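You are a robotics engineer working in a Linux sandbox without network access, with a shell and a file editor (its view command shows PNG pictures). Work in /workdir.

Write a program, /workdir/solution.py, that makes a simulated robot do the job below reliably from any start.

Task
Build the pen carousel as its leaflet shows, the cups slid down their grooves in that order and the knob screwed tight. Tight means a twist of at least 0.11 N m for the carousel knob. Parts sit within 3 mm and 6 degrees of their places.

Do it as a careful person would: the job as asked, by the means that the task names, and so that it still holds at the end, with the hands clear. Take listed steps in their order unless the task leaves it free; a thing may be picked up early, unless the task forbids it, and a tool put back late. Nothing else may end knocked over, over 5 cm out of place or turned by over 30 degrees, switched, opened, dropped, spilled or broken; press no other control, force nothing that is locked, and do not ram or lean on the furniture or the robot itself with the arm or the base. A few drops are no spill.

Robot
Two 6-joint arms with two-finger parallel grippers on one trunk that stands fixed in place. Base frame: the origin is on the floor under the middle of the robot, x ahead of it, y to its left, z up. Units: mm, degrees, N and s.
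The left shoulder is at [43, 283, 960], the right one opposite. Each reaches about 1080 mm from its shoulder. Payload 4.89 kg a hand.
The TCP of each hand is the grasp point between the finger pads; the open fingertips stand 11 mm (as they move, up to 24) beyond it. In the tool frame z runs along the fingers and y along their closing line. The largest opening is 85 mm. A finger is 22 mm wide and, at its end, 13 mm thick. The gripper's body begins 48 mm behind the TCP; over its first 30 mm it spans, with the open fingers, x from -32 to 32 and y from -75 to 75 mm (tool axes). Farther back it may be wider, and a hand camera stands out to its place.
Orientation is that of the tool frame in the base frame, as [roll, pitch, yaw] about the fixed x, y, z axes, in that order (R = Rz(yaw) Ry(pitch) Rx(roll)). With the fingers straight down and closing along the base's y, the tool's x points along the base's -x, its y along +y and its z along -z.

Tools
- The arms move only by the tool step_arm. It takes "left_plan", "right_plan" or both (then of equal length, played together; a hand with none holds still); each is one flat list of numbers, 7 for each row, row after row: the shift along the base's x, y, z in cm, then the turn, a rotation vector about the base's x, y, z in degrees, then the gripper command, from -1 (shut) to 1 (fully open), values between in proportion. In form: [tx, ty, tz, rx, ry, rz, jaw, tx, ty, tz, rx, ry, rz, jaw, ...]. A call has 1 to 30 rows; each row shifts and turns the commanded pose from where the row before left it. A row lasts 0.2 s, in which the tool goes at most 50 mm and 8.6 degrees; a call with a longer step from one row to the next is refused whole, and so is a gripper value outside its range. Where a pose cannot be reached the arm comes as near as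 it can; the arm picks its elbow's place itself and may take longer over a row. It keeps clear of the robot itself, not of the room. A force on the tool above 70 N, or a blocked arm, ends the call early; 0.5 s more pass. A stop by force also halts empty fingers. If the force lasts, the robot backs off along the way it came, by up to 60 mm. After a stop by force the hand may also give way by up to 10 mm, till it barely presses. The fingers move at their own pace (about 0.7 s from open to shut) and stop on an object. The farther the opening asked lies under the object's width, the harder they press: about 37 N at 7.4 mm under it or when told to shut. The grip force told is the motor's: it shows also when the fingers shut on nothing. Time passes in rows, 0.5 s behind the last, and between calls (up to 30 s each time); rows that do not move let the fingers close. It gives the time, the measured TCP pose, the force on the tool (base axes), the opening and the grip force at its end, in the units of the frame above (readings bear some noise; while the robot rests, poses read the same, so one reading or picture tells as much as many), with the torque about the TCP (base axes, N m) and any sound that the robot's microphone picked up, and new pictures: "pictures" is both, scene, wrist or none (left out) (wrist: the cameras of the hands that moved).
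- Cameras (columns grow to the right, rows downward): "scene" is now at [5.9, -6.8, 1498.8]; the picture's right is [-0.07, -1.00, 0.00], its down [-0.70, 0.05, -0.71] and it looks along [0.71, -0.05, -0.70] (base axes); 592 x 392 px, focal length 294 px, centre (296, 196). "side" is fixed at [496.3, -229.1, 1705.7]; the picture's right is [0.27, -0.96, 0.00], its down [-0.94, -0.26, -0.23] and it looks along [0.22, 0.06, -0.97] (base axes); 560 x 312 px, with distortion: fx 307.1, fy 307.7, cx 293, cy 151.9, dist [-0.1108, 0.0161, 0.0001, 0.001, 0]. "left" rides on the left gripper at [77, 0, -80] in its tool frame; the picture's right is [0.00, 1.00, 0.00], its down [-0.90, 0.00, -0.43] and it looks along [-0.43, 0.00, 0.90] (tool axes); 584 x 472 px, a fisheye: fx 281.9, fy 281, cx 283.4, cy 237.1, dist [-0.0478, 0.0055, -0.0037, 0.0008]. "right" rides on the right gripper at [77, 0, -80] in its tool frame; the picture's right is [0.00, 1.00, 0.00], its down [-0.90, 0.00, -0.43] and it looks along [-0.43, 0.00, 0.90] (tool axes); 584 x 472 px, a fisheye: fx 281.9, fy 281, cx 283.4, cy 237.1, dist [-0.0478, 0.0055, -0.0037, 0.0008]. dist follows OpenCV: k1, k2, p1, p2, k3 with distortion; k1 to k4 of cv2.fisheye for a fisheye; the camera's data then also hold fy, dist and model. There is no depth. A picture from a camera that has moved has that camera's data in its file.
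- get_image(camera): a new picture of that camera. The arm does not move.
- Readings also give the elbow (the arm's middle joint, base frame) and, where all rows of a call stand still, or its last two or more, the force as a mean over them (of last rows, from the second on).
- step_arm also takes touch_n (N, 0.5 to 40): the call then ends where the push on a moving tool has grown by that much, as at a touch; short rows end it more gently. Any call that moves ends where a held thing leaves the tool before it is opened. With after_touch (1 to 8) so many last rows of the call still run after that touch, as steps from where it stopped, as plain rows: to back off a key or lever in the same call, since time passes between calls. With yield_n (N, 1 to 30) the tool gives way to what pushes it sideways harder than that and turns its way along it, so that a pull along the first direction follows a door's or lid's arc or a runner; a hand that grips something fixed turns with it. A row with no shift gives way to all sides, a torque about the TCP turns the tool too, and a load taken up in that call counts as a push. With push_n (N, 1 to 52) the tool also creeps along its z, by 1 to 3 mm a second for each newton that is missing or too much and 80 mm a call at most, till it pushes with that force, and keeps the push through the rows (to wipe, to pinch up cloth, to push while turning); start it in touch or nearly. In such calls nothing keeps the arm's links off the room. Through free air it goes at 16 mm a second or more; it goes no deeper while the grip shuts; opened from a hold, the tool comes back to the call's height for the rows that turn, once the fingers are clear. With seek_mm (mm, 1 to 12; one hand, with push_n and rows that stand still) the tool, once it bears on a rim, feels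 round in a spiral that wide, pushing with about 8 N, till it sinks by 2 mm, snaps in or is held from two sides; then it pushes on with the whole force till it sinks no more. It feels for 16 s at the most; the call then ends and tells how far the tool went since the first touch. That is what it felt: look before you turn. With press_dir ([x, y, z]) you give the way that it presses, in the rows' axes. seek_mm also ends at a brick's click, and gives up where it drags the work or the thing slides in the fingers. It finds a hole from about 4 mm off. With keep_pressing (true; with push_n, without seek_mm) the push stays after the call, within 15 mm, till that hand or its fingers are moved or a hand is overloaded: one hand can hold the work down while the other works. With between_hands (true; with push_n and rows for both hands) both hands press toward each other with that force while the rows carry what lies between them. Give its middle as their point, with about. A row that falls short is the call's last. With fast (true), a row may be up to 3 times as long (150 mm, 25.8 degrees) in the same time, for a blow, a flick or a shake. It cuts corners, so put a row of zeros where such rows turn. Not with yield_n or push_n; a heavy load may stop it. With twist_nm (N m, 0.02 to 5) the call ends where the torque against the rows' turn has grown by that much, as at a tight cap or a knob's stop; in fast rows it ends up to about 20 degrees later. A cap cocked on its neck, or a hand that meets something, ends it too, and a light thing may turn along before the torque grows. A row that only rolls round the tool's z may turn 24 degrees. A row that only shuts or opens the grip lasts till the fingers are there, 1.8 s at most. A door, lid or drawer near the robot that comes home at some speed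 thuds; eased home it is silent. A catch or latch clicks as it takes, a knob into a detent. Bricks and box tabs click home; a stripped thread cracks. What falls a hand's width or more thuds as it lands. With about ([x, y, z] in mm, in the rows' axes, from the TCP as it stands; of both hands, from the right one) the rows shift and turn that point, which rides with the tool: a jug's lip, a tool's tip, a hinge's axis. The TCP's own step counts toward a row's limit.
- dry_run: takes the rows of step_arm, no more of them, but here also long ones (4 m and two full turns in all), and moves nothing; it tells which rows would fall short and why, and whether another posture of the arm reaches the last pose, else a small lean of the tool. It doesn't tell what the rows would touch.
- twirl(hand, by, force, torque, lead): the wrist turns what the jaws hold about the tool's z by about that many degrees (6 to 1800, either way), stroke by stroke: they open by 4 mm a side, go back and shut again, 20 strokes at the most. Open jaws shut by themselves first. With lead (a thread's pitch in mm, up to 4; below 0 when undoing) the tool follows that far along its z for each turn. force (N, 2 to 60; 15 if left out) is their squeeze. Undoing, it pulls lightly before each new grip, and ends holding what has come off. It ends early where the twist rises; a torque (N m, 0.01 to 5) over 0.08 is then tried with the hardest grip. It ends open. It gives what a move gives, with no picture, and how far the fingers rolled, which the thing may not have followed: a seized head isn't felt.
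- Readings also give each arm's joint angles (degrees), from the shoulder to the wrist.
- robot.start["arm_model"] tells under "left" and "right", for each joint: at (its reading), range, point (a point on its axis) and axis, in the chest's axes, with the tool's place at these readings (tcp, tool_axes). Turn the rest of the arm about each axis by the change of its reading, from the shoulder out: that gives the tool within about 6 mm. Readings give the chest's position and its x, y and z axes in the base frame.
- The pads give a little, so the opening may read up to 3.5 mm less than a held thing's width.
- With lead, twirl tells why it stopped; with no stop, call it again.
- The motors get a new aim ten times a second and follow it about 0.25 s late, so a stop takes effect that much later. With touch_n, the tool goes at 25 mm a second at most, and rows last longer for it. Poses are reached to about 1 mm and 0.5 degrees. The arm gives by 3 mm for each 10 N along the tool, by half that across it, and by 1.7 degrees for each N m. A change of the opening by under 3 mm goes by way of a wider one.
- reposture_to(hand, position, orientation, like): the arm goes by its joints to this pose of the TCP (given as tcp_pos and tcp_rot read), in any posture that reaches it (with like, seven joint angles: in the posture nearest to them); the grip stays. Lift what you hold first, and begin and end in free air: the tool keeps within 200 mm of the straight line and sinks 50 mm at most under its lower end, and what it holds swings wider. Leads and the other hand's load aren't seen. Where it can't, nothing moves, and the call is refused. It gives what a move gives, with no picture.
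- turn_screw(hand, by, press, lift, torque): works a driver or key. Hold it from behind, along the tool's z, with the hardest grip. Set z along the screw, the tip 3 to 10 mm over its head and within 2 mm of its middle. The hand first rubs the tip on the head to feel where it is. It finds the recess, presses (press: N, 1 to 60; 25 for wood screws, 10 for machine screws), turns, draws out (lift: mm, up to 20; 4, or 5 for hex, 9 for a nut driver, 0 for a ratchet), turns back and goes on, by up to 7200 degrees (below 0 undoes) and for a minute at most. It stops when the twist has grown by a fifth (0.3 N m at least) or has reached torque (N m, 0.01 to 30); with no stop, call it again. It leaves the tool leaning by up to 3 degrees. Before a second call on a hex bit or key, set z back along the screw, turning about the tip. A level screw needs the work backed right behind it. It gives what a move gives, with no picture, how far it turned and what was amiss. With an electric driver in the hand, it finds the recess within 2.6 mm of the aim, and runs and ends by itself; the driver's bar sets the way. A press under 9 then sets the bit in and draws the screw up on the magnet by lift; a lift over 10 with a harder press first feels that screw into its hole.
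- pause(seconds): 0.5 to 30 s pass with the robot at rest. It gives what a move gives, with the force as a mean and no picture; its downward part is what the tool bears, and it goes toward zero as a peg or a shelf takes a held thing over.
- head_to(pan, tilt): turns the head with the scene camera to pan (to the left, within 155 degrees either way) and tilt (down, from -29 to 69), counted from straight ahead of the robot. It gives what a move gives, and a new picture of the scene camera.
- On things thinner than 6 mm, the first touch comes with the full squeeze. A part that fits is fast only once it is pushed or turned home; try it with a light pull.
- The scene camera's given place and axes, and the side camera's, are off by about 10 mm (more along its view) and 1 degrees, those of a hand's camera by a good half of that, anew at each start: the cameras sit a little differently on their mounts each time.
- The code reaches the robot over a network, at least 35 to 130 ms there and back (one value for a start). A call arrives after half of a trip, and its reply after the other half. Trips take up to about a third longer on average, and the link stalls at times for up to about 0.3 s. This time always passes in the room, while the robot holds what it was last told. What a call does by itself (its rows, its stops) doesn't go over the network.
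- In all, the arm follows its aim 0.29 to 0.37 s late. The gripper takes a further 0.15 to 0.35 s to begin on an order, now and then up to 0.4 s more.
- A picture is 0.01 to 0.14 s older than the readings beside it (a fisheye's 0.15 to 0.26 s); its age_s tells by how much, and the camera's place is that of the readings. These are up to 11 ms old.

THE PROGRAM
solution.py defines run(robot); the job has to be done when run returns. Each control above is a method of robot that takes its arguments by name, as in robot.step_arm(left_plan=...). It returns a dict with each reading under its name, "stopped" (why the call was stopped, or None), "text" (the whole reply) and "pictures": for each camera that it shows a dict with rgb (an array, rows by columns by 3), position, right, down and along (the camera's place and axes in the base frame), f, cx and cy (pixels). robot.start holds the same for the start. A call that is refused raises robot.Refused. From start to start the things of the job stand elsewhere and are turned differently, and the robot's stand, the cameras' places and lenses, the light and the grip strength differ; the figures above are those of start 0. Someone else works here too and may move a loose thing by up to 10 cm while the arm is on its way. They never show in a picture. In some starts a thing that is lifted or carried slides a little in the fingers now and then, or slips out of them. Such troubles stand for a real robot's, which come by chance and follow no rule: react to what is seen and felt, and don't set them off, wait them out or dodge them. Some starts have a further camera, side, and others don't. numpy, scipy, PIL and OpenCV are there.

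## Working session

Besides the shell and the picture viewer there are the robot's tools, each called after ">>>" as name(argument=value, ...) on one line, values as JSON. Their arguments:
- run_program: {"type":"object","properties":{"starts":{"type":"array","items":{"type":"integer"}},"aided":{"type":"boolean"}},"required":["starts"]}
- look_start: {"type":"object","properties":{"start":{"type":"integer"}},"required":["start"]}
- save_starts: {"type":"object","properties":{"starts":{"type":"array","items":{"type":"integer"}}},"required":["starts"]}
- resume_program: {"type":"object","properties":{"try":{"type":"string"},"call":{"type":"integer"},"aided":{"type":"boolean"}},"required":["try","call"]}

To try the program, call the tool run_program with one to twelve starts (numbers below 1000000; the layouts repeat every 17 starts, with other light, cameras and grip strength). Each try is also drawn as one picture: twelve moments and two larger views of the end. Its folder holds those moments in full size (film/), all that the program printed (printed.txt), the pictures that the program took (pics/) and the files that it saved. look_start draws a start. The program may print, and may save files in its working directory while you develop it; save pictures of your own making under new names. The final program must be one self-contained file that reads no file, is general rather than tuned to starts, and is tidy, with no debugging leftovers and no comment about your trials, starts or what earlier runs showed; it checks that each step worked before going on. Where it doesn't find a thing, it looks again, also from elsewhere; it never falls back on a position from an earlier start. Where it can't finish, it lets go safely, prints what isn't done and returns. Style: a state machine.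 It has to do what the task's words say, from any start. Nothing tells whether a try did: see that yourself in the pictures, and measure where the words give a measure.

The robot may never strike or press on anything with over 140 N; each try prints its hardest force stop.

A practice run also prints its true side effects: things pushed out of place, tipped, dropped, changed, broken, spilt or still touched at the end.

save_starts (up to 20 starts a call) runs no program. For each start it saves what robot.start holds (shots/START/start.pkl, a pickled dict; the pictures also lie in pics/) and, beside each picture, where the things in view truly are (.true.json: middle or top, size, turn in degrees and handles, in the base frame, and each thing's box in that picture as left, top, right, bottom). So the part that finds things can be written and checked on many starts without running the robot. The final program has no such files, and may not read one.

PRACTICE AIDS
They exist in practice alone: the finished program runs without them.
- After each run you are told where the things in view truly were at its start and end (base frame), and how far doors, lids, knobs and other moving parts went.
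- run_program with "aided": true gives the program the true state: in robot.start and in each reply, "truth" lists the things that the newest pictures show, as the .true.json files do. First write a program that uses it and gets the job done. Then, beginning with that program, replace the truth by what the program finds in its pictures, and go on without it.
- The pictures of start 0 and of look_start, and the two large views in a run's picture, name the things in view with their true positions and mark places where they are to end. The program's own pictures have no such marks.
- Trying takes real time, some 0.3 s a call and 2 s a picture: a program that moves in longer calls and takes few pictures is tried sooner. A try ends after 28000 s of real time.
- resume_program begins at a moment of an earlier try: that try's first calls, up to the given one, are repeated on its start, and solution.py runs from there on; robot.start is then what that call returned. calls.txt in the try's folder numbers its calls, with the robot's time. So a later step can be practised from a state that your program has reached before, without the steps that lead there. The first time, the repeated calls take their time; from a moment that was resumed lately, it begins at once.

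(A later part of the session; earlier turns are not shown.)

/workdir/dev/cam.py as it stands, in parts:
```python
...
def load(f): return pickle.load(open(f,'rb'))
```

>>> run_program(starts=[4,5,6,7,8,9,10,11,13,15], aided=true)

```text
start 4: the program ran to its end; ended at 142 s after 89 calls; force stops 0; side effects: none; picture: runs/015_start4/film.png
truly, at the start (base frame, mm): carousel foot middle [709.0, -62.0, 805.0], turned -86.0 degrees; bearing ring middle [892.0, -99.0, 734.0], turned 97.0 degrees; carousel turntable middle [751.0, 125.0, 786.0], turned -95.0 degrees; red pen cup middle [665.0, -233.0, 780.0], turned 69.0 degrees; yellow pen cup middle [764.0, -247.0, 774.0], turned -77.0 degrees; teal pen cup middle [834.0, -352.0, 768.0], turned 75.0 degrees; blue pen cup middle [856.0, -186.0, 762.0], turned 7.0 degrees; carousel knob middle [878.0, 86.0, 743.0], turned 51.0 degrees; teal washi tape roll middle [670.0, 300.0, 742.0], turned -90.0 degrees; yellow washi tape roll middle [780.0, 305.0, 737.0], turned -90.0 degrees; tape stand middle [710.0, 430.0, 761.0], turned -90.0 degrees
truly, at the end (base frame, mm): carousel foot middle [709.0, -62.0, 805.0], turned -86.0 degrees; bearing ring middle [892.0, -99.0, 734.0], turned 97.0 degrees; carousel turntable middle [751.0, 125.0, 786.0], turned -95.0 degrees; red pen cup middle [665.0, -233.0, 780.0], turned 69.0 degrees; yellow pen cup middle [764.0, -247.0, 774.0], turned -77.0 degrees; teal pen cup middle [834.0, -352.0, 768.0], turned 75.0 degrees; blue pen cup middle [856.0, -186.0, 762.0], turned 7.0 degrees; carousel knob middle [878.0, 86.0, 743.0], turned 51.0 degrees; tape spindle middle [730.0, 570.0, 783.0], turned -90.0 degrees; tape stand middle [710.0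, 430.0, 761.0], turned -90.0 degrees; teal washi tape roll middle [670.0, 300.0, 742.0], turned -90.0 degrees
left [ 600.15   89.69 1066.49] (np.float64(191.89831300514504), np.float64(19.217805093263898), np.float64(-19.217805093263898))
left [754.19 234.73 970.03] (np.float64(169.817520084408), np.float64(-77.44189831340302), np.float64(-2.511821834212407))
left [537.42  89.71 904.21] (np.float64(417.5709727180519), np.float64(23.664540217763513), np.float64(-26.39647903689933))
left [754.75 -54.83 970.03] (np.float64(34.81114310903445), np.float64(106.63177084641245), np.float64(-26.571959110665286))
left [874.15 106.89 974.29] (np.float64(32.80458143869089), np.float64(-157.34319037006318), np.float64(-12.734566791429186))
right [ 599.99 -199.85 1064.91] (np.float64(234.65725533786588), np.float64(-8.905674183886715), np.float64(8.905674183886715))
right [754.66 -55.16 968.44] (np.float64(92.11562099385685), np.float64(-99.45543881381904), np.float64(19.42010411847135))
right [ 538.01 -199.81  902.74] (np.float64(482.7373888841695), np.float64(-11.352842876217546), np.float64(12.810997469120064))
right [ 754.27 -344.77  968.44] (np.float64(185.98602135944213), np.float64(86.62110355272023), np.float64(-6.633931652856502))
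right [ 874.47 -216.87  972.73] (np.float64(66.09754917965051), np.float64(164.84741303182568), np.float64(5.207791676440689))

start 5: the program ran to its end; ended at 143 s after 89 calls; force stops 0; side effects: none; picture: runs/015_start5/film.png
truly, at the start (base frame, mm): carousel foot middle [765.0, -78.0, 805.0], turned -105.0 degrees; bearing ring middle [619.0, 23.0, 734.0], turned 37.0 degrees; carousel turntable middle [782.0, 121.0, 786.0], turned -98.0 degrees; red pen cup middle [791.0, -388.0, 780.0], turned 141.0 degrees; yellow pen cup middle [898.0, -248.0, 774.0], turned 34.0 degrees; teal pen cup middle [790.0, -264.0, 768.0], turned -155.0 degrees; blue pen cup middle [683.0, -212.0, 762.0], turned 177.0 degrees; carousel knob middle [593.0, 218.0, 743.0], turned 59.0 degrees; teal washi tape roll middle [670.0, 300.0, 742.0], turned -90.0 degrees; yellow washi tape roll middle [780.0, 305.0, 737.0], turned -90.0 degrees; tape stand middle [710.0, 430.0, 761.0], turned -90.0 degrees
truly, at the end (base frame, mm): carousel foot middle [765.0, -78.0, 805.0], turned -105.0 degrees; bearing ring middle [619.0, 23.0, 734.0], turned 37.0 degrees; carousel turntable middle [782.0, 121.0, 786.0], turned -98.0 degrees; red pen cup middle [791.0, -388.0, 780.0], turned 141.0 degrees; yellow pen cup middle [898.0, -248.0, 774.0], turned 34.0 degrees; teal pen cup middle [790.0, -264.0, 768.0], turned -155.0 degrees; blue pen cup middle [683.0, -212.0, 762.0], turned 177.0 degrees; carousel knob middle [593.0, 218.0, 743.0], turned 59.0 degrees; tape spindle middle [730.0, 570.0, 783.0], turned -90.0 degrees; tape stand middle [710.0, 430.0, 761.0], turned -90.0 degrees; teal washi tape roll middle [670.0, 300.0, 742.0], turned -90.0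 degrees
left [ 599.22   91.11 1065.56] (np.float64(193.91325532925828), np.float64(19.13182853688713), np.float64(-19.131828536887127))
left [755.3  235.62 969.15] (np.float64(169.5662819799545), np.float64(-77.51304970923556), np.float64(-2.440915869488771))
left [537.12  90.99 903.1 ] (np.float64(419.1460325119035), np.float64(23.564428616191545), np.float64(-26.28801614683247))
left [753.41 -55.28 969.15] (np.float64(36.059189425521026), np.float64(106.70865044975065), np.float64(-26.648594067388057))
left [875.14 105.83 973.56] (np.float64(31.988421352640216), np.float64(-157.2820596543086), np.float64(-12.795861220633828))
right [ 600.05 -198.71 1064.51] (np.float64(234.5734871189802), np.float64(-9.004696845083608), np.float64(9.004696845083608))
right [755.63 -55.21 968.14] (np.float64(91.53552018306243), np.float64(-99.42039057166696), np.float64(19.38518211254845))
right [ 538.32 -198.83  902.52] (np.float64(482.19098145885556), np.float64(-11.450764610166145), np.float64(12.920688742361289))
right [ 753.38 -344.39  968.14] (np.float64(186.97387785035437), np.float64(86.61158350888492), np.float64(-6.624447584699405))
right [ 874.12 -217.73  972.41] (np.float64(66.81943725213455), np.float64(164.91484235386025), np.float64(5.140140012119202))

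start 6: the program ran to its end; ended at 144 s after 89 calls; force stops 0; side effects: none; picture: runs/015_start6/film.png
truly, at the start (base frame, mm): carousel foot middle [842.0, -115.0, 805.0], turned -90.0 degrees; bearing ring middle [726.0, 42.0, 734.0], turned 86.0 degrees; carousel turntable middle [918.0, 68.0, 786.0], turned -85.0 degrees; red pen cup middle [791.0, -375.0, 780.0], turned 133.0 degrees; yellow pen cup middle [712.0, -117.0, 774.0], turned -172.0 degrees; teal pen cup middle [895.0, -256.0, 768.0], turned -159.0 degrees; blue pen cup middle [800.0, -254.0, 762.0], turned -111.0 degrees; carousel knob middle [797.0, 118.0, 743.0], turned 96.0 degrees; teal washi tape roll middle [770.0, 250.0, 742.0], turned -90.0 degrees
truly, at the end (base frame, mm): carousel foot middle [842.0, -115.0, 805.0], turned -90.0 degrees; bearing ring middle [726.0, 42.0, 734.0], turned 86.0 degrees; carousel turntable middle [918.0, 68.0, 786.0], turned -85.0 degrees; red pen cup middle [791.0, -375.0, 780.0], turned 133.0 degrees; yellow pen cup middle [712.0, -117.0, 774.0], turned -172.0 degrees; teal pen cup middle [895.0, -256.0, 768.0], turned -159.0 degrees; blue pen cup middle [800.0, -254.0, 762.0], turned -111.0 degrees; carousel knob middle [797.0, 118.0, 743.0], turned 96.0 degrees
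left [ 600.12   89.64 1066.03] (np.float64(192.07577970516195), np.float64(19.25325595568154), np.float64(-19.253255955681535))
left [754.17 234.72 969.57] (np.float64(170.04636334380064), np.float64(-77.4170973891309), np.float64(-2.5365372763320586))
left [537.6   89.68 903.78] (np.float64(417.45853395630166), np.float64(23.69695882256575), np.float64(-26.431593924781502))
left [754.78 -54.83 969.57] (np.float64(34.84225401721574), np.float64(106.65374384614293), np.float64(-26.593862143988492))
left [874.24 106.92 973.83] (np.float64(32.878078499176695), np.float64(-157.32475749394806), np.float64(-12.753049069881122))
right [ 599.79 -200.32 1064.91] (np.float64(235.22044129905282), np.float64(-8.832856540135948), np.float64(8.832856540135946))
right [754.31 -55.02 968.42] (np.float64(92.63921727470199), np.float64(-99.45527859300427), np.float64(19.419944474617942))
right [ 537.84 -200.16  902.64] (np.float64(483.40982313442294), np.float64(-11.27951155412622), np.float64(12.728838949726555))
right [ 754.55 -345.03  968.42] (np.float64(185.92820809625664), np.float64(86.6662616855232), np.float64(-6.678919116646356))
right [ 874.72 -216.62  972.75] (np.float64(66.02894045911398), np.float64(164.85166289466676), np.float64(5.203527809111161))

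start 7: the program ran to its end; ended at 143 s after 89 calls; force stops 0; side effects: none; picture: runs/015_start7/film.png
truly, at the start (base frame, mm): carousel foot middle [742.0, -74.0, 805.0], turned -91.0 degrees; bearing ring middle [849.0, -10.0, 734.0], turned 91.0 degrees; carousel turntable middle [795.0, 143.0, 786.0], turned 64.0 degrees; red pen cup middle [823.0, -341.0, 780.0], turned -112.0 degrees; yellow pen cup middle [718.0, -216.0, 774.0], turned -9.0 degrees; teal pen cup middle [889.0, -159.0, 768.0], turned 133.0 degrees; blue pen cup middle [612.0, -5.0, 762.0], turned 83.0 degrees; carousel knob middle [641.0, 213.0, 743.0], turned -39.0 degrees; teal washi tape roll middle [670.0, 300.0, 742.0], turned -90.0 degrees; yellow washi tape roll middle [780.0, 305.0, 737.0], turned -90.0 degrees; tape stand middle [710.0, 430.0, 761.0], turned -90.0 degrees; pink washi tape roll middle [860.0, 390.0, 737.0], turned -90.0 degrees
truly, at the end (base frame, mm): carousel foot middle [742.0, -74.0, 805.0], turned -91.0 degrees; bearing ring middle [849.0, -10.0, 734.0], turned 91.0 degrees; carousel turntable middle [795.0, 143.0, 786.0], turned 64.0 degrees; red pen cup middle [823.0, -341.0, 780.0], turned -112.0 degrees; yellow pen cup middle [718.0, -216.0, 774.0], turned -9.0 degrees; teal pen cup middle [889.0, -159.0, 768.0], turned 133.0 degrees; blue pen cup middle [612.0, -5.0, 762.0], turned 83.0 degrees; carousel knob middle [641.0, 213.0, 743.0], turned -39.0 degrees; tape spindle middle [730.0, 570.0, 783.0], turned -90.0 degrees; tape stand middle [710.0, 430.0, 761.0], turned -90.0 degrees; teal washi tape roll middle [670.0, 300.0, 742.0], turned -90.0 degrees
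left [ 600.82   90.03 1066.13] (np.float64(192.19099000989956), np.float64(19.173824550341035), np.float64(-19.17382455034103))
left [754.61 234.1  969.73] (np.float64(169.86765674133437), np.float64(-77.39135520328902), np.float64(-2.5621907723081154))
left [538.18  90.02 904.2 ] (np.float64(417.5841036889033), np.float64(23.605290859874266), np.float64(-26.332291654160993))
left [754.57 -54.1  969.73] (np.float64(35.82999762297311), np.float64(106.5982757843618), np.float64(-26.53857077092716))
left [873.6  106.48 973.87] (np.float64(33.70410053707337), np.float64(-157.30516226393152), np.float64(-12.772696782017968))
right [ 601.02 -200.46 1064.93] (np.float64(234.339380913814), np.float64(-8.823468749406205), np.float64(8.823468749406203))
right [754.18 -56.28 968.55] (np.float64(93.271510971932), np.float64(-99.38868969110578), np.float64(19.353595456888996))
right [ 538.92 -200.47  903.24] (np.float64(482.45415971094934), np.float64(-11.243015660064623), np.float64(12.68794568320816))
right [ 755.11 -343.88  968.55] (np.float64(185.36387460530023), np.float64(86.54788301352464), np.float64(-6.560987773173954))
right [ 873.58 -216.02  972.66] (np.float64(67.0097723070204), np.float64(164.78644579258065), np.float64(5.268959685275837))

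start 8: the program ran to its end; ended at 145 s after 89 calls; force stops 0; side effects: none; picture: runs/015_start8/film.png
truly, at the start (base frame, mm): carousel foot middle [839.0, -121.0, 805.0], turned 56.0 degrees; bearing ring middle [636.0, -55.0, 734.0], turned 85.0 degrees; carousel turntable middle [841.0, 130.0, 786.0], turned -180.0 degrees; red pen cup middle [800.0, -279.0, 780.0], turned -41.0 degrees; yellow pen cup middle [664.0, -208.0, 774.0], turned -49.0 degrees; teal pen cup middle [900.0, -453.0, 768.0], turned 68.0 degrees; blue pen cup middle [744.0, -417.0, 762.0], turned -102.0 degrees; carousel knob middle [625.0, 52.0, 743.0], turned 110.0 degrees; teal washi tape roll middle [670.0, 250.0, 742.0], turned -90.0 degrees; yellow washi tape roll middle [780.0, 255.0, 737.0], turned -90.0 degrees; tape stand middle [710.0, 380.0, 761.0], turned -90.0 degrees; pink washi tape roll middle [860.0, 340.0, 737.0], turned -90.0 degrees; tape spindle middle [730.0, 520.0, 783.0], turned -90.0 degrees; blue washi tape roll middle [860.0, 425.0, 740.0], turned -90.0 degrees
truly, at the end (base frame, mm): carousel foot middle [839.0, -121.0, 805.0], turned 56.0 degrees; bearing ring middle [636.0, -55.0, 734.0], turned 85.0 degrees; carousel turntable middle [841.0, 130.0, 786.0], turned -180.0 degrees; red pen cup middle [800.0, -279.0, 780.0], turned -41.0 degrees; yellow pen cup middle [664.0, -208.0, 774.0], turned -49.0 degrees; teal pen cup middle [900.0, -453.0, 768.0], turned 68.0 degrees; blue pen cup middle [744.0, -417.0, 762.0], turned -102.0 degrees; carousel knob middle [625.0, 52.0, 743.0], turned 110.0 degrees; tape spindle middle [730.0, 520.0, 783.0], turned -90.0 degrees; tape stand middle [710.0, 380.0, 761.0],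 turned -90.0 degrees
left [ 600.19   90.38 1066.08] (np.float64(192.44624919448984), np.float64(19.16598800716953), np.float64(-19.16598800716953))
left [754.87 234.74 969.66] (np.float64(169.43474906989593), np.float64(-77.43918894810453), np.float64(-2.5145218593733443))
left [537.66  90.38 903.9 ] (np.float64(417.95734922955114), np.float64(23.597536105511846), np.float64(-26.323889619084568))
left [754.11 -54.61 969.66] (np.float64(35.58909233333486), np.float64(106.64522606340871), np.float64(-26.585371479411947))
left [874.23 106.22 973.91] (np.float64(32.69559760476659), np.float64(-157.29440709062953), np.float64(-12.783480745474632))
right [ 600.21 -199.16 1064.6 ] (np.float64(234.54708516876735), np.float64(-8.959848745159954), np.float64(8.959848745159952))
right [755.37 -55.32 968.17] (np.float64(91.80229660012014), np.float64(-99.42066295866975), np.float64(19.385453518269514))
right [ 538.37 -199.14  902.59] (np.float64(482.2526783849012), np.float64(-11.413044644680513), np.float64(12.878437495083062))
right [ 753.66 -344.38  968.17] (np.float64(186.71048999188292), np.float64(86.60550208406407), np.float64(-6.618389140481332))
right [ 874.12 -217.49  972.42] (np.float64(66.76474684380219), np.float64(164.8964504475224), np.float64(5.158592594570779))

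start 9: the program ran to its end; ended at 149 s after 89 calls; force stops 0; side effects: none; picture: runs/015_start9/film.png
truly, at the start (base frame, mm): carousel foot middle [749.0, -46.0, 805.0], turned -80.0 degrees; bearing ring middle [628.0, 76.0, 734.0], turned -78.0 degrees; carousel turntable middle [798.0, 149.0, 786.0], turned -96.0 degrees; red pen cup middle [881.0, -9.0, 780.0], turned -48.0 degrees; yellow pen cup middle [787.0, -333.0, 774.0], turned 29.0 degrees; teal pen cup middle [655.0, -261.0, 768.0], turned -99.0 degrees; blue pen cup middle [835.0, -217.0, 762.0], turned 79.0 degrees; carousel knob middle [665.0, 211.0, 743.0], turned -113.0 degrees; teal washi tape roll middle [670.0, 300.0, 742.0], turned -90.0 degrees; yellow washi tape roll middle [780.0, 305.0, 737.0], turned -90.0 degrees; tape stand middle [710.0, 430.0, 761.0], turned -90.0 degrees; pink washi tape roll middle [860.0, 390.0, 737.0], turned -90.0 degrees; blue washi tape roll middle [860.0, 475.0, 740.0], turned -90.0 degrees; tape spindle middle [730.0, 570.0, 783.0], turned -90.0 degrees; tape stand leaflet middle [1039.0, 430.0, 863.0], turned -90.0 degrees
truly, at the end (base frame, mm): carousel foot middle [749.0, -46.0, 805.0], turned -80.0 degrees; bearing ring middle [628.0, 76.0, 734.0], turned -78.0 degrees; carousel turntable middle [798.0, 149.0, 786.0], turned -96.0 degrees; red pen cup middle [881.0, -9.0, 780.0], turned -48.0 degrees; yellow pen cup middle [787.0, -333.0, 774.0], turned 29.0 degrees; teal pen cup middle [655.0, -261.0, 768.0], turned -99.0 degrees; blue pen cup middle [835.0, -217.0, 762.0], turned 79.0 degrees; carousel knob middle [665.0, 211.0, 743.0], turned -113.0 degrees; tape spindle middle [730.0, 570.0, 783.0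], turned -90.0 degrees; tape stand middle [710.0, 430.0, 761.0], turned -90.0 degrees; teal washi tape roll middle [670.0, 300.0, 742.0], turned -90.0 degrees
left [ 600.82   90.02 1066.33] (np.float64(191.81588225729354), np.float64(19.181622523498582), np.float64(-19.181622523498582))
left [754.69 234.13 969.93] (np.float64(169.5178713035566), np.float64(-77.38772749500293), np.float64(-2.5658059850049177))
left [538.08  90.08 904.38] (np.float64(417.44601417133964), np.float64(23.612296618120016), np.float64(-26.339881981197394))
left [754.49 -54.1  969.93] (np.float64(35.63128374159578), np.float64(106.60615117307532), np.float64(-26.546421059686438))
left [873.59 106.39 974.07] (np.float64(33.415026418905995), np.float64(-157.29361668517623), np.float64(-12.784273266302462))
right [ 601.09 -200.34 1064.61] (np.float64(234.27608928846826), np.float64(-8.827041135734074), np.float64(8.827041135734074))
right [754.42 -56.34 968.24] (np.float64(93.09269140715946), np.float64(-99.37290778551), np.float64(19.33787043274345))
right [ 539.13 -200.27  902.99] (np.float64(482.1054010592731), np.float64(-11.251356892240311), np.float64(12.697292192335578))
right [ 754.91 -343.75  968.24] (np.float64(185.52970041160336), np.float64(86.54398874055272), np.float64(-6.557108212115914))
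right [ 873.49 -216.25  972.34] (np.float64(67.12335722689), np.float64(164.80728202372933), np.float64(5.248054867208676))

start 10: the program ran to its end; ended at 144 s after 89 calls; force stops 0; side effects: none; picture: runs/015_start10/film.png
truly, at the start (base frame, mm): carousel foot middle [845.0, -143.0, 805.0], turned -67.0 degrees; bearing ring middle [637.0, 21.0, 734.0], turned 153.0 degrees; carousel turntable middle [782.0, 84.0, 786.0], turned -74.0 degrees; red pen cup middle [837.0, -307.0, 780.0], turned -60.0 degrees; yellow pen cup middle [627.0, 129.0, 774.0], turned 10.0 degrees; teal pen cup middle [674.0, -198.0, 768.0], turned 72.0 degrees; blue pen cup middle [691.0, -302.0, 762.0], turned 156.0 degrees; carousel knob middle [640.0, 223.0, 743.0], turned -158.0 degrees; teal washi tape roll middle [670.0, 300.0, 742.0], turned -90.0 degrees; yellow washi tape roll middle [780.0, 305.0, 737.0], turned -90.0 degrees; tape stand middle [710.0, 430.0, 761.0], turned -90.0 degrees
truly, at the end (base frame, mm): carousel foot middle [845.0, -143.0, 805.0], turned -67.0 degrees; bearing ring middle [637.0, 21.0, 734.0], turned 153.0 degrees; carousel turntable middle [782.0, 84.0, 786.0], turned -74.0 degrees; red pen cup middle [837.0, -307.0, 780.0], turned -60.0 degrees; yellow pen cup middle [627.0, 129.0, 774.0], turned 10.0 degrees; teal pen cup middle [674.0, -198.0, 768.0], turned 72.0 degrees; blue pen cup middle [691.0, -302.0, 762.0], turned 156.0 degrees; carousel knob middle [640.0, 223.0, 743.0], turned -158.0 degrees; tape spindle middle [730.0, 570.0, 783.0], turned -90.0 degrees; tape stand middle [710.0, 430.0, 761.0], turned -90.0 degrees; teal washi tape roll middle [670.0, 300.0, 742.0], turned -90.0 degrees
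left [ 599.95   90.18 1065.96] (np.float64(192.49064266288747), np.float64(19.187002688104105), np.float64(-19.1870026881041))
left [754.51 234.9  969.52] (np.float64(169.72913354073182), np.float64(-77.4517920368658), np.float64(-2.50196222140001))
left [537.51  90.08 903.69] (np.float64(417.8447626716135), np.float64(23.62987191062229), np.float64(-26.35892296605804))
left [754.39 -54.88 969.52] (np.float64(35.160917236722184), np.float64(106.64999819046274), np.float64(-26.590128412744242))
left [874.4  106.61 973.81] (np.float64(32.59883743336627), np.float64(-157.3240173373234), np.float64(-12.75379120953976))
right [ 599.74 -199.3  1064.72] (np.float64(234.7300947146599), np.float64(-8.954407249317828), np.float64(8.954407249317828))
right [755.04 -54.89 968.25] (np.float64(91.7165621340555), np.float64(-99.45831577975166), np.float64(19.422970724525104))
right [ 537.9  -199.36  902.48] (np.float64(482.7125830325618), np.float64(-11.399431903045718), np.float64(12.863188719733387))
right [ 753.82 -344.9   968.25] (np.float64(186.41875850265455), np.float64(86.64520922762462), np.float64(-6.657946227562267))
right [ 874.62 -217.3   972.58] (np.float64(66.06836006528397), np.float64(164.8851467843774), np.float64(5.169933537936531))

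start 11: the program ran to its end; ended at 145 s after 89 calls; force stops 0; side effects: none; picture: runs/015_start11/film.png
truly, at the start (base frame, mm): carousel foot middle [662.0, -70.0, 805.0], turned 33.0 degrees; bearing ring middle [717.0, -248.0, 734.0], turned -177.0 degrees; carousel turntable middle [813.0, 152.0, 786.0], turned -158.0 degrees; red pen cup middle [829.0, -117.0, 780.0], turned -110.0 degrees; yellow pen cup middle [903.0, -223.0, 774.0], turned 104.0 degrees; teal pen cup middle [805.0, -310.0, 768.0], turned -131.0 degrees; blue pen cup middle [641.0, -254.0, 762.0], turned 120.0 degrees; carousel knob middle [665.0, 179.0, 743.0], turned -122.0 degrees; teal washi tape roll middle [670.0, 300.0, 742.0], turned -90.0 degrees; yellow washi tape roll middle [780.0, 305.0, 737.0], turned -90.0 degrees; tape stand middle [710.0, 430.0, 761.0], turned -90.0 degrees; pink washi tape roll middle [860.0, 390.0, 737.0], turned -90.0 degrees
truly, at the end (base frame, mm): carousel foot middle [662.0, -70.0, 805.0], turned 33.0 degrees; bearing ring middle [717.0, -248.0, 734.0], turned -177.0 degrees; carousel turntable middle [813.0, 152.0, 786.0], turned -158.0 degrees; red pen cup middle [829.0, -117.0, 780.0], turned -110.0 degrees; yellow pen cup middle [903.0, -223.0, 774.0], turned 104.0 degrees; teal pen cup middle [805.0, -310.0, 768.0], turned -131.0 degrees; blue pen cup middle [641.0, -254.0, 762.0], turned 120.0 degrees; carousel knob middle [665.0, 179.0, 743.0], turned -122.0 degrees; tape spindle middle [730.0, 570.0, 783.0], turned -90.0 degrees; tape stand middle [710.0, 430.0, 761.0], turned -90.0 degrees; teal washi tape roll middle [670.0, 300.0, 742.0], turned -90.0 degrees
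left [ 600.31   89.96 1066.72] (np.float64(191.97140412888427), np.float64(19.193534069243455), np.float64(-19.193534069243455))
left [754.39 234.69 970.22] (np.float64(169.76717980692104), np.float64(-77.43806730776971), np.float64(-2.515639633138983))
left [537.42  89.92 904.43] (np.float64(417.78657165482707), np.float64(23.649659520890978), np.float64(-26.380359376756275))
left [754.58 -54.72 970.22] (np.float64(35.09254213396002), np.float64(106.6342055498287), np.float64(-26.574386059775065))
left [874.1  106.7  974.46] (np.float64(32.91625487159365), np.float64(-157.32770976252954), np.float64(-12.750088891037455))
right [ 600.1  -199.66 1064.81] (np.float64(234.8832591559826), np.float64(-8.91593095465465), np.float64(8.91593095465465))
right [754.78 -55.19 968.3 ] (np.float64(92.35764666909029), np.float64(-99.44641767547286), np.float64(19.411115467305358))
right [ 538.13 -199.68  902.64] (np.float64(482.8836561979191), np.float64(-11.357366986172913), np.float64(12.81606579404264))
right [ 754.17 -344.7   968.3 ] (np.float64(186.38379800489838), np.float64(86.62419660269131), np.float64(-6.637013014072748))
right [ 874.44 -216.96  972.58] (np.float64(66.4587994363053), np.float64(164.85901401434754), np.float64(5.196152462550515))

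start 13: the program ran to its end; ended at 144 s after 89 calls; force stops 0; side effects: none; picture: runs/015_start13/film.png
truly, at the start (base frame, mm): carousel foot middle [790.0, -99.0, 805.0], turned 63.0 degrees; bearing ring middle [952.0, -19.0, 734.0], turned -2.0 degrees; carousel turntable middle [874.0, 106.0, 786.0], turned 177.0 degrees; red pen cup middle [851.0, -259.0, 780.0], turned 66.0 degrees; yellow pen cup middle [735.0, -391.0, 774.0], turned 110.0 degrees; teal pen cup middle [934.0, -356.0, 768.0], turned -83.0 degrees; blue pen cup middle [827.0, -346.0, 762.0], turned 80.0 degrees; carousel knob middle [738.0, 128.0, 743.0], turned 104.0 degrees; teal washi tape roll middle [720.0, 300.0, 742.0], turned -90.0 degrees
truly, at the end (base frame, mm): carousel foot middle [790.0, -99.0, 805.0], turned 63.0 degrees; bearing ring middle [952.0, -19.0, 734.0], turned -2.0 degrees; carousel turntable middle [874.0, 106.0, 786.0], turned 177.0 degrees; red pen cup middle [851.0, -259.0, 780.0], turned 66.0 degrees; yellow pen cup middle [735.0, -391.0, 774.0], turned 110.0 degrees; teal pen cup middle [934.0, -356.0, 768.0], turned -83.0 degrees; blue pen cup middle [827.0, -346.0, 762.0], turned 80.0 degrees; carousel knob middle [738.0, 128.0, 743.0], turned 104.0 degrees; tape spindle middle [780.0, 570.0, 783.0], turned -90.0 degrees; tape stand middle [760.0, 430.0, 761.0], turned -90.0 degrees
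left [ 601.29   90.29 1066.06] (np.float64(191.86964329685577), np.float64(19.12558524848937), np.float64(-19.125585248489372))
left [754.95 233.76 969.64] (np.float64(169.37347994957406), np.float64(-77.37327751891506), np.float64(-2.580206195715684))
left [538.58  90.29 904.29] (np.float64(417.3860186381368), np.float64(23.54554057164313), np.float64(-26.267548249216368))
left [754.38 -53.66 969.64] (np.float64(36.15684882795597), np.float64(106.56879830310599), np.float64(-26.50918727832953))
left [873.29 106.15 973.71] (np.float64(33.79299527189664), np.float64(-157.28677557862414), np.float64(-12.791132679327978))
right [ 601.27 -199.9  1064.83] (np.float64(234.04564066466435), np.float64(-8.881813050123785), np.float64(8.881813050123784))
right [754.78 -56.4  968.44] (np.float64(92.86378326929673), np.float64(-99.36789980800509), np.float64(19.332880507299446))
right [ 539.17 -199.9   903.23] (np.float64(481.9012562019711), np.float64(-11.31148391066635), np.float64(12.764661343502343))
right [ 754.59 -343.56  968.44] (np.float64(185.88818303035623), np.float64(86.51761012763937), np.float64(-6.530829246842931))
right [ 873.29 -216.55  972.51] (np.float64(67.45757924265251), np.float64(164.8168413290567), np.float64(5.2384640855336215))

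start 15: the program ran to its end; ended at 143 s after 89 calls; force stops 0; side effects: none; picture: runs/015_start15/film.png
truly, at the start (base frame, mm): carousel foot middle [889.0, -59.0, 805.0], turned 93.0 degrees; bearing ring middle [719.0, -61.0, 734.0], turned 63.0 degrees; carousel turntable middle [907.0, 149.0, 786.0], turned -75.0 degrees; red pen cup middle [991.0, -202.0, 780.0], turned 123.0 degrees; yellow pen cup middle [739.0, 39.0, 774.0], turned 69.0 degrees; teal pen cup middle [780.0, -186.0, 768.0], turned 33.0 degrees; blue pen cup middle [746.0, -331.0, 762.0], turned 108.0 degrees; carousel knob middle [750.0, 109.0, 743.0], turned -175.0 degrees; teal washi tape roll middle [770.0, 300.0, 742.0], turned -90.0 degrees; tape stand middle [810.0, 430.0, 761.0], turned -90.0 degrees; yellow washi tape roll middle [880.0, 305.0, 737.0], turned -90.0 degrees; tape spindle middle [830.0, 570.0, 783.0], turned -90.0 degrees; pink washi tape roll middle [960.0, 390.0, 737.0], turned -90.0 degrees
truly, at the end (base frame, mm): carousel foot middle [889.0, -59.0, 805.0], turned 93.0 degrees; bearing ring middle [719.0, -61.0, 734.0], turned 63.0 degrees; carousel turntable middle [907.0, 149.0, 786.0], turned -75.0 degrees; red pen cup middle [991.0, -202.0, 780.0], turned 123.0 degrees; yellow pen cup middle [739.0, 39.0, 774.0], turned 69.0 degrees; teal pen cup middle [780.0, -186.0, 768.0], turned 33.0 degrees; blue pen cup middle [746.0, -331.0, 762.0], turned 108.0 degrees; carousel knob middle [750.0, 109.0, 743.0], turned -175.0 degrees
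left [ 600.02   89.73 1065.98] (np.float64(192.04283000585997), np.float64(19.24141800892549), np.float64(-19.241418008925486))
left [754.3  234.76 969.56] (np.float64(169.7091639692752), np.float64(-77.42202731463055), np.float64(-2.531624340216144))
left [537.58  89.81 903.76] (np.float64(417.357372793821), np.float64(23.6739640016878), np.float64(-26.406687012391124))
left [754.64 -54.82 969.56] (np.float64(34.75175160839365), np.float64(106.65054040065209), np.float64(-26.590668896723955))
left [874.26 106.78 973.84] (np.float64(32.57360564513385), np.float64(-157.31940413655144), np.float64(-12.758416768863425))
right [ 600.54 -200.13 1064.67] (np.float64(234.54491141684935), np.float64(-8.830809364965486), np.float64(8.830809364965484))
right [754.54 -55.87 968.33] (np.float64(92.67505531453492), np.float64(-99.38045791929767), np.float64(19.345393352871927))
right [ 538.67 -200.06  902.87] (np.float64(482.3598703962226), np.float64(-11.25527326585408), np.float64(12.701680513132057))
right [ 754.63 -344.14  968.33] (np.float64(185.61664066830565), np.float64(86.5946588961879), np.float64(-6.607586925614616))
right [ 873.85 -216.52  972.51] (np.float64(66.66784742050595), np.float64(164.84535301551247), np.float64(5.209858480645307))
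```

```bash
cd /workdir && cat > dev/data.py <<'E'
import sys, pickle, numpy as np, cv2
from PIL import Image
np.set_printoptions(precision=2, suppress=True, linewidth=200)
def library(*names):
    import glob
    src=''.join(open(f).read() for f in sorted(glob.glob('/workdir/src/*.py')) if not names or f.split('/')[-1][0] in names)
    open('/workdir/dev/lib_.py','w').write(src)
def records(d):
    out=[]
    with open(f'/workdir/runs/{d}/log.pkl','rb') as f:
        while True:
            try: n,kw,r=pickle.load(f)
            except EOFError: break
            for p in (r.get('pictures') or {}).values(): p['rgb']=cv2.imdecode(np.frombuffer(p['rgb'],np.uint8),1)
            out.append((n,kw,r))
    return out
def tile(ims,cols):
    h=max(i.shape[0] for i in ims); w=max(i.shape[1] for i in ims)
    out=np.zeros((h*((len(ims)+cols-1)//cols),w*cols,3),np.uint8)
    for k,i in enumerate(ims):
        if i.ndim==2: i=np.dstack([i]*3)
        out[(k//cols)*h:(k//cols)*h+i.shape[0],(k%cols)*w:(k%cols)*w+i.shape[1]]=i
    return out
def save(ims,cols,name='a'): Image.fromarray(tile(ims,cols)).save(f'/workdir/dev/{name}.png')
E
python - <<'E'
import sys; sys.path.insert(0,'/workdir/dev')
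from data import *
ims=[]
for s,ks in ((4,(0,13,15)),(8,(0,3,13)),(15,(2,14,17))):
    P=[list(r['pictures'].values())[0]['rgb'] for n,kw,r in records(f'015_start{s}') if n=='get_image']
    ims+=[P[k][::-1,::-1] for k in ks]
save(ims,3)
E
```

```text
(no output)
```

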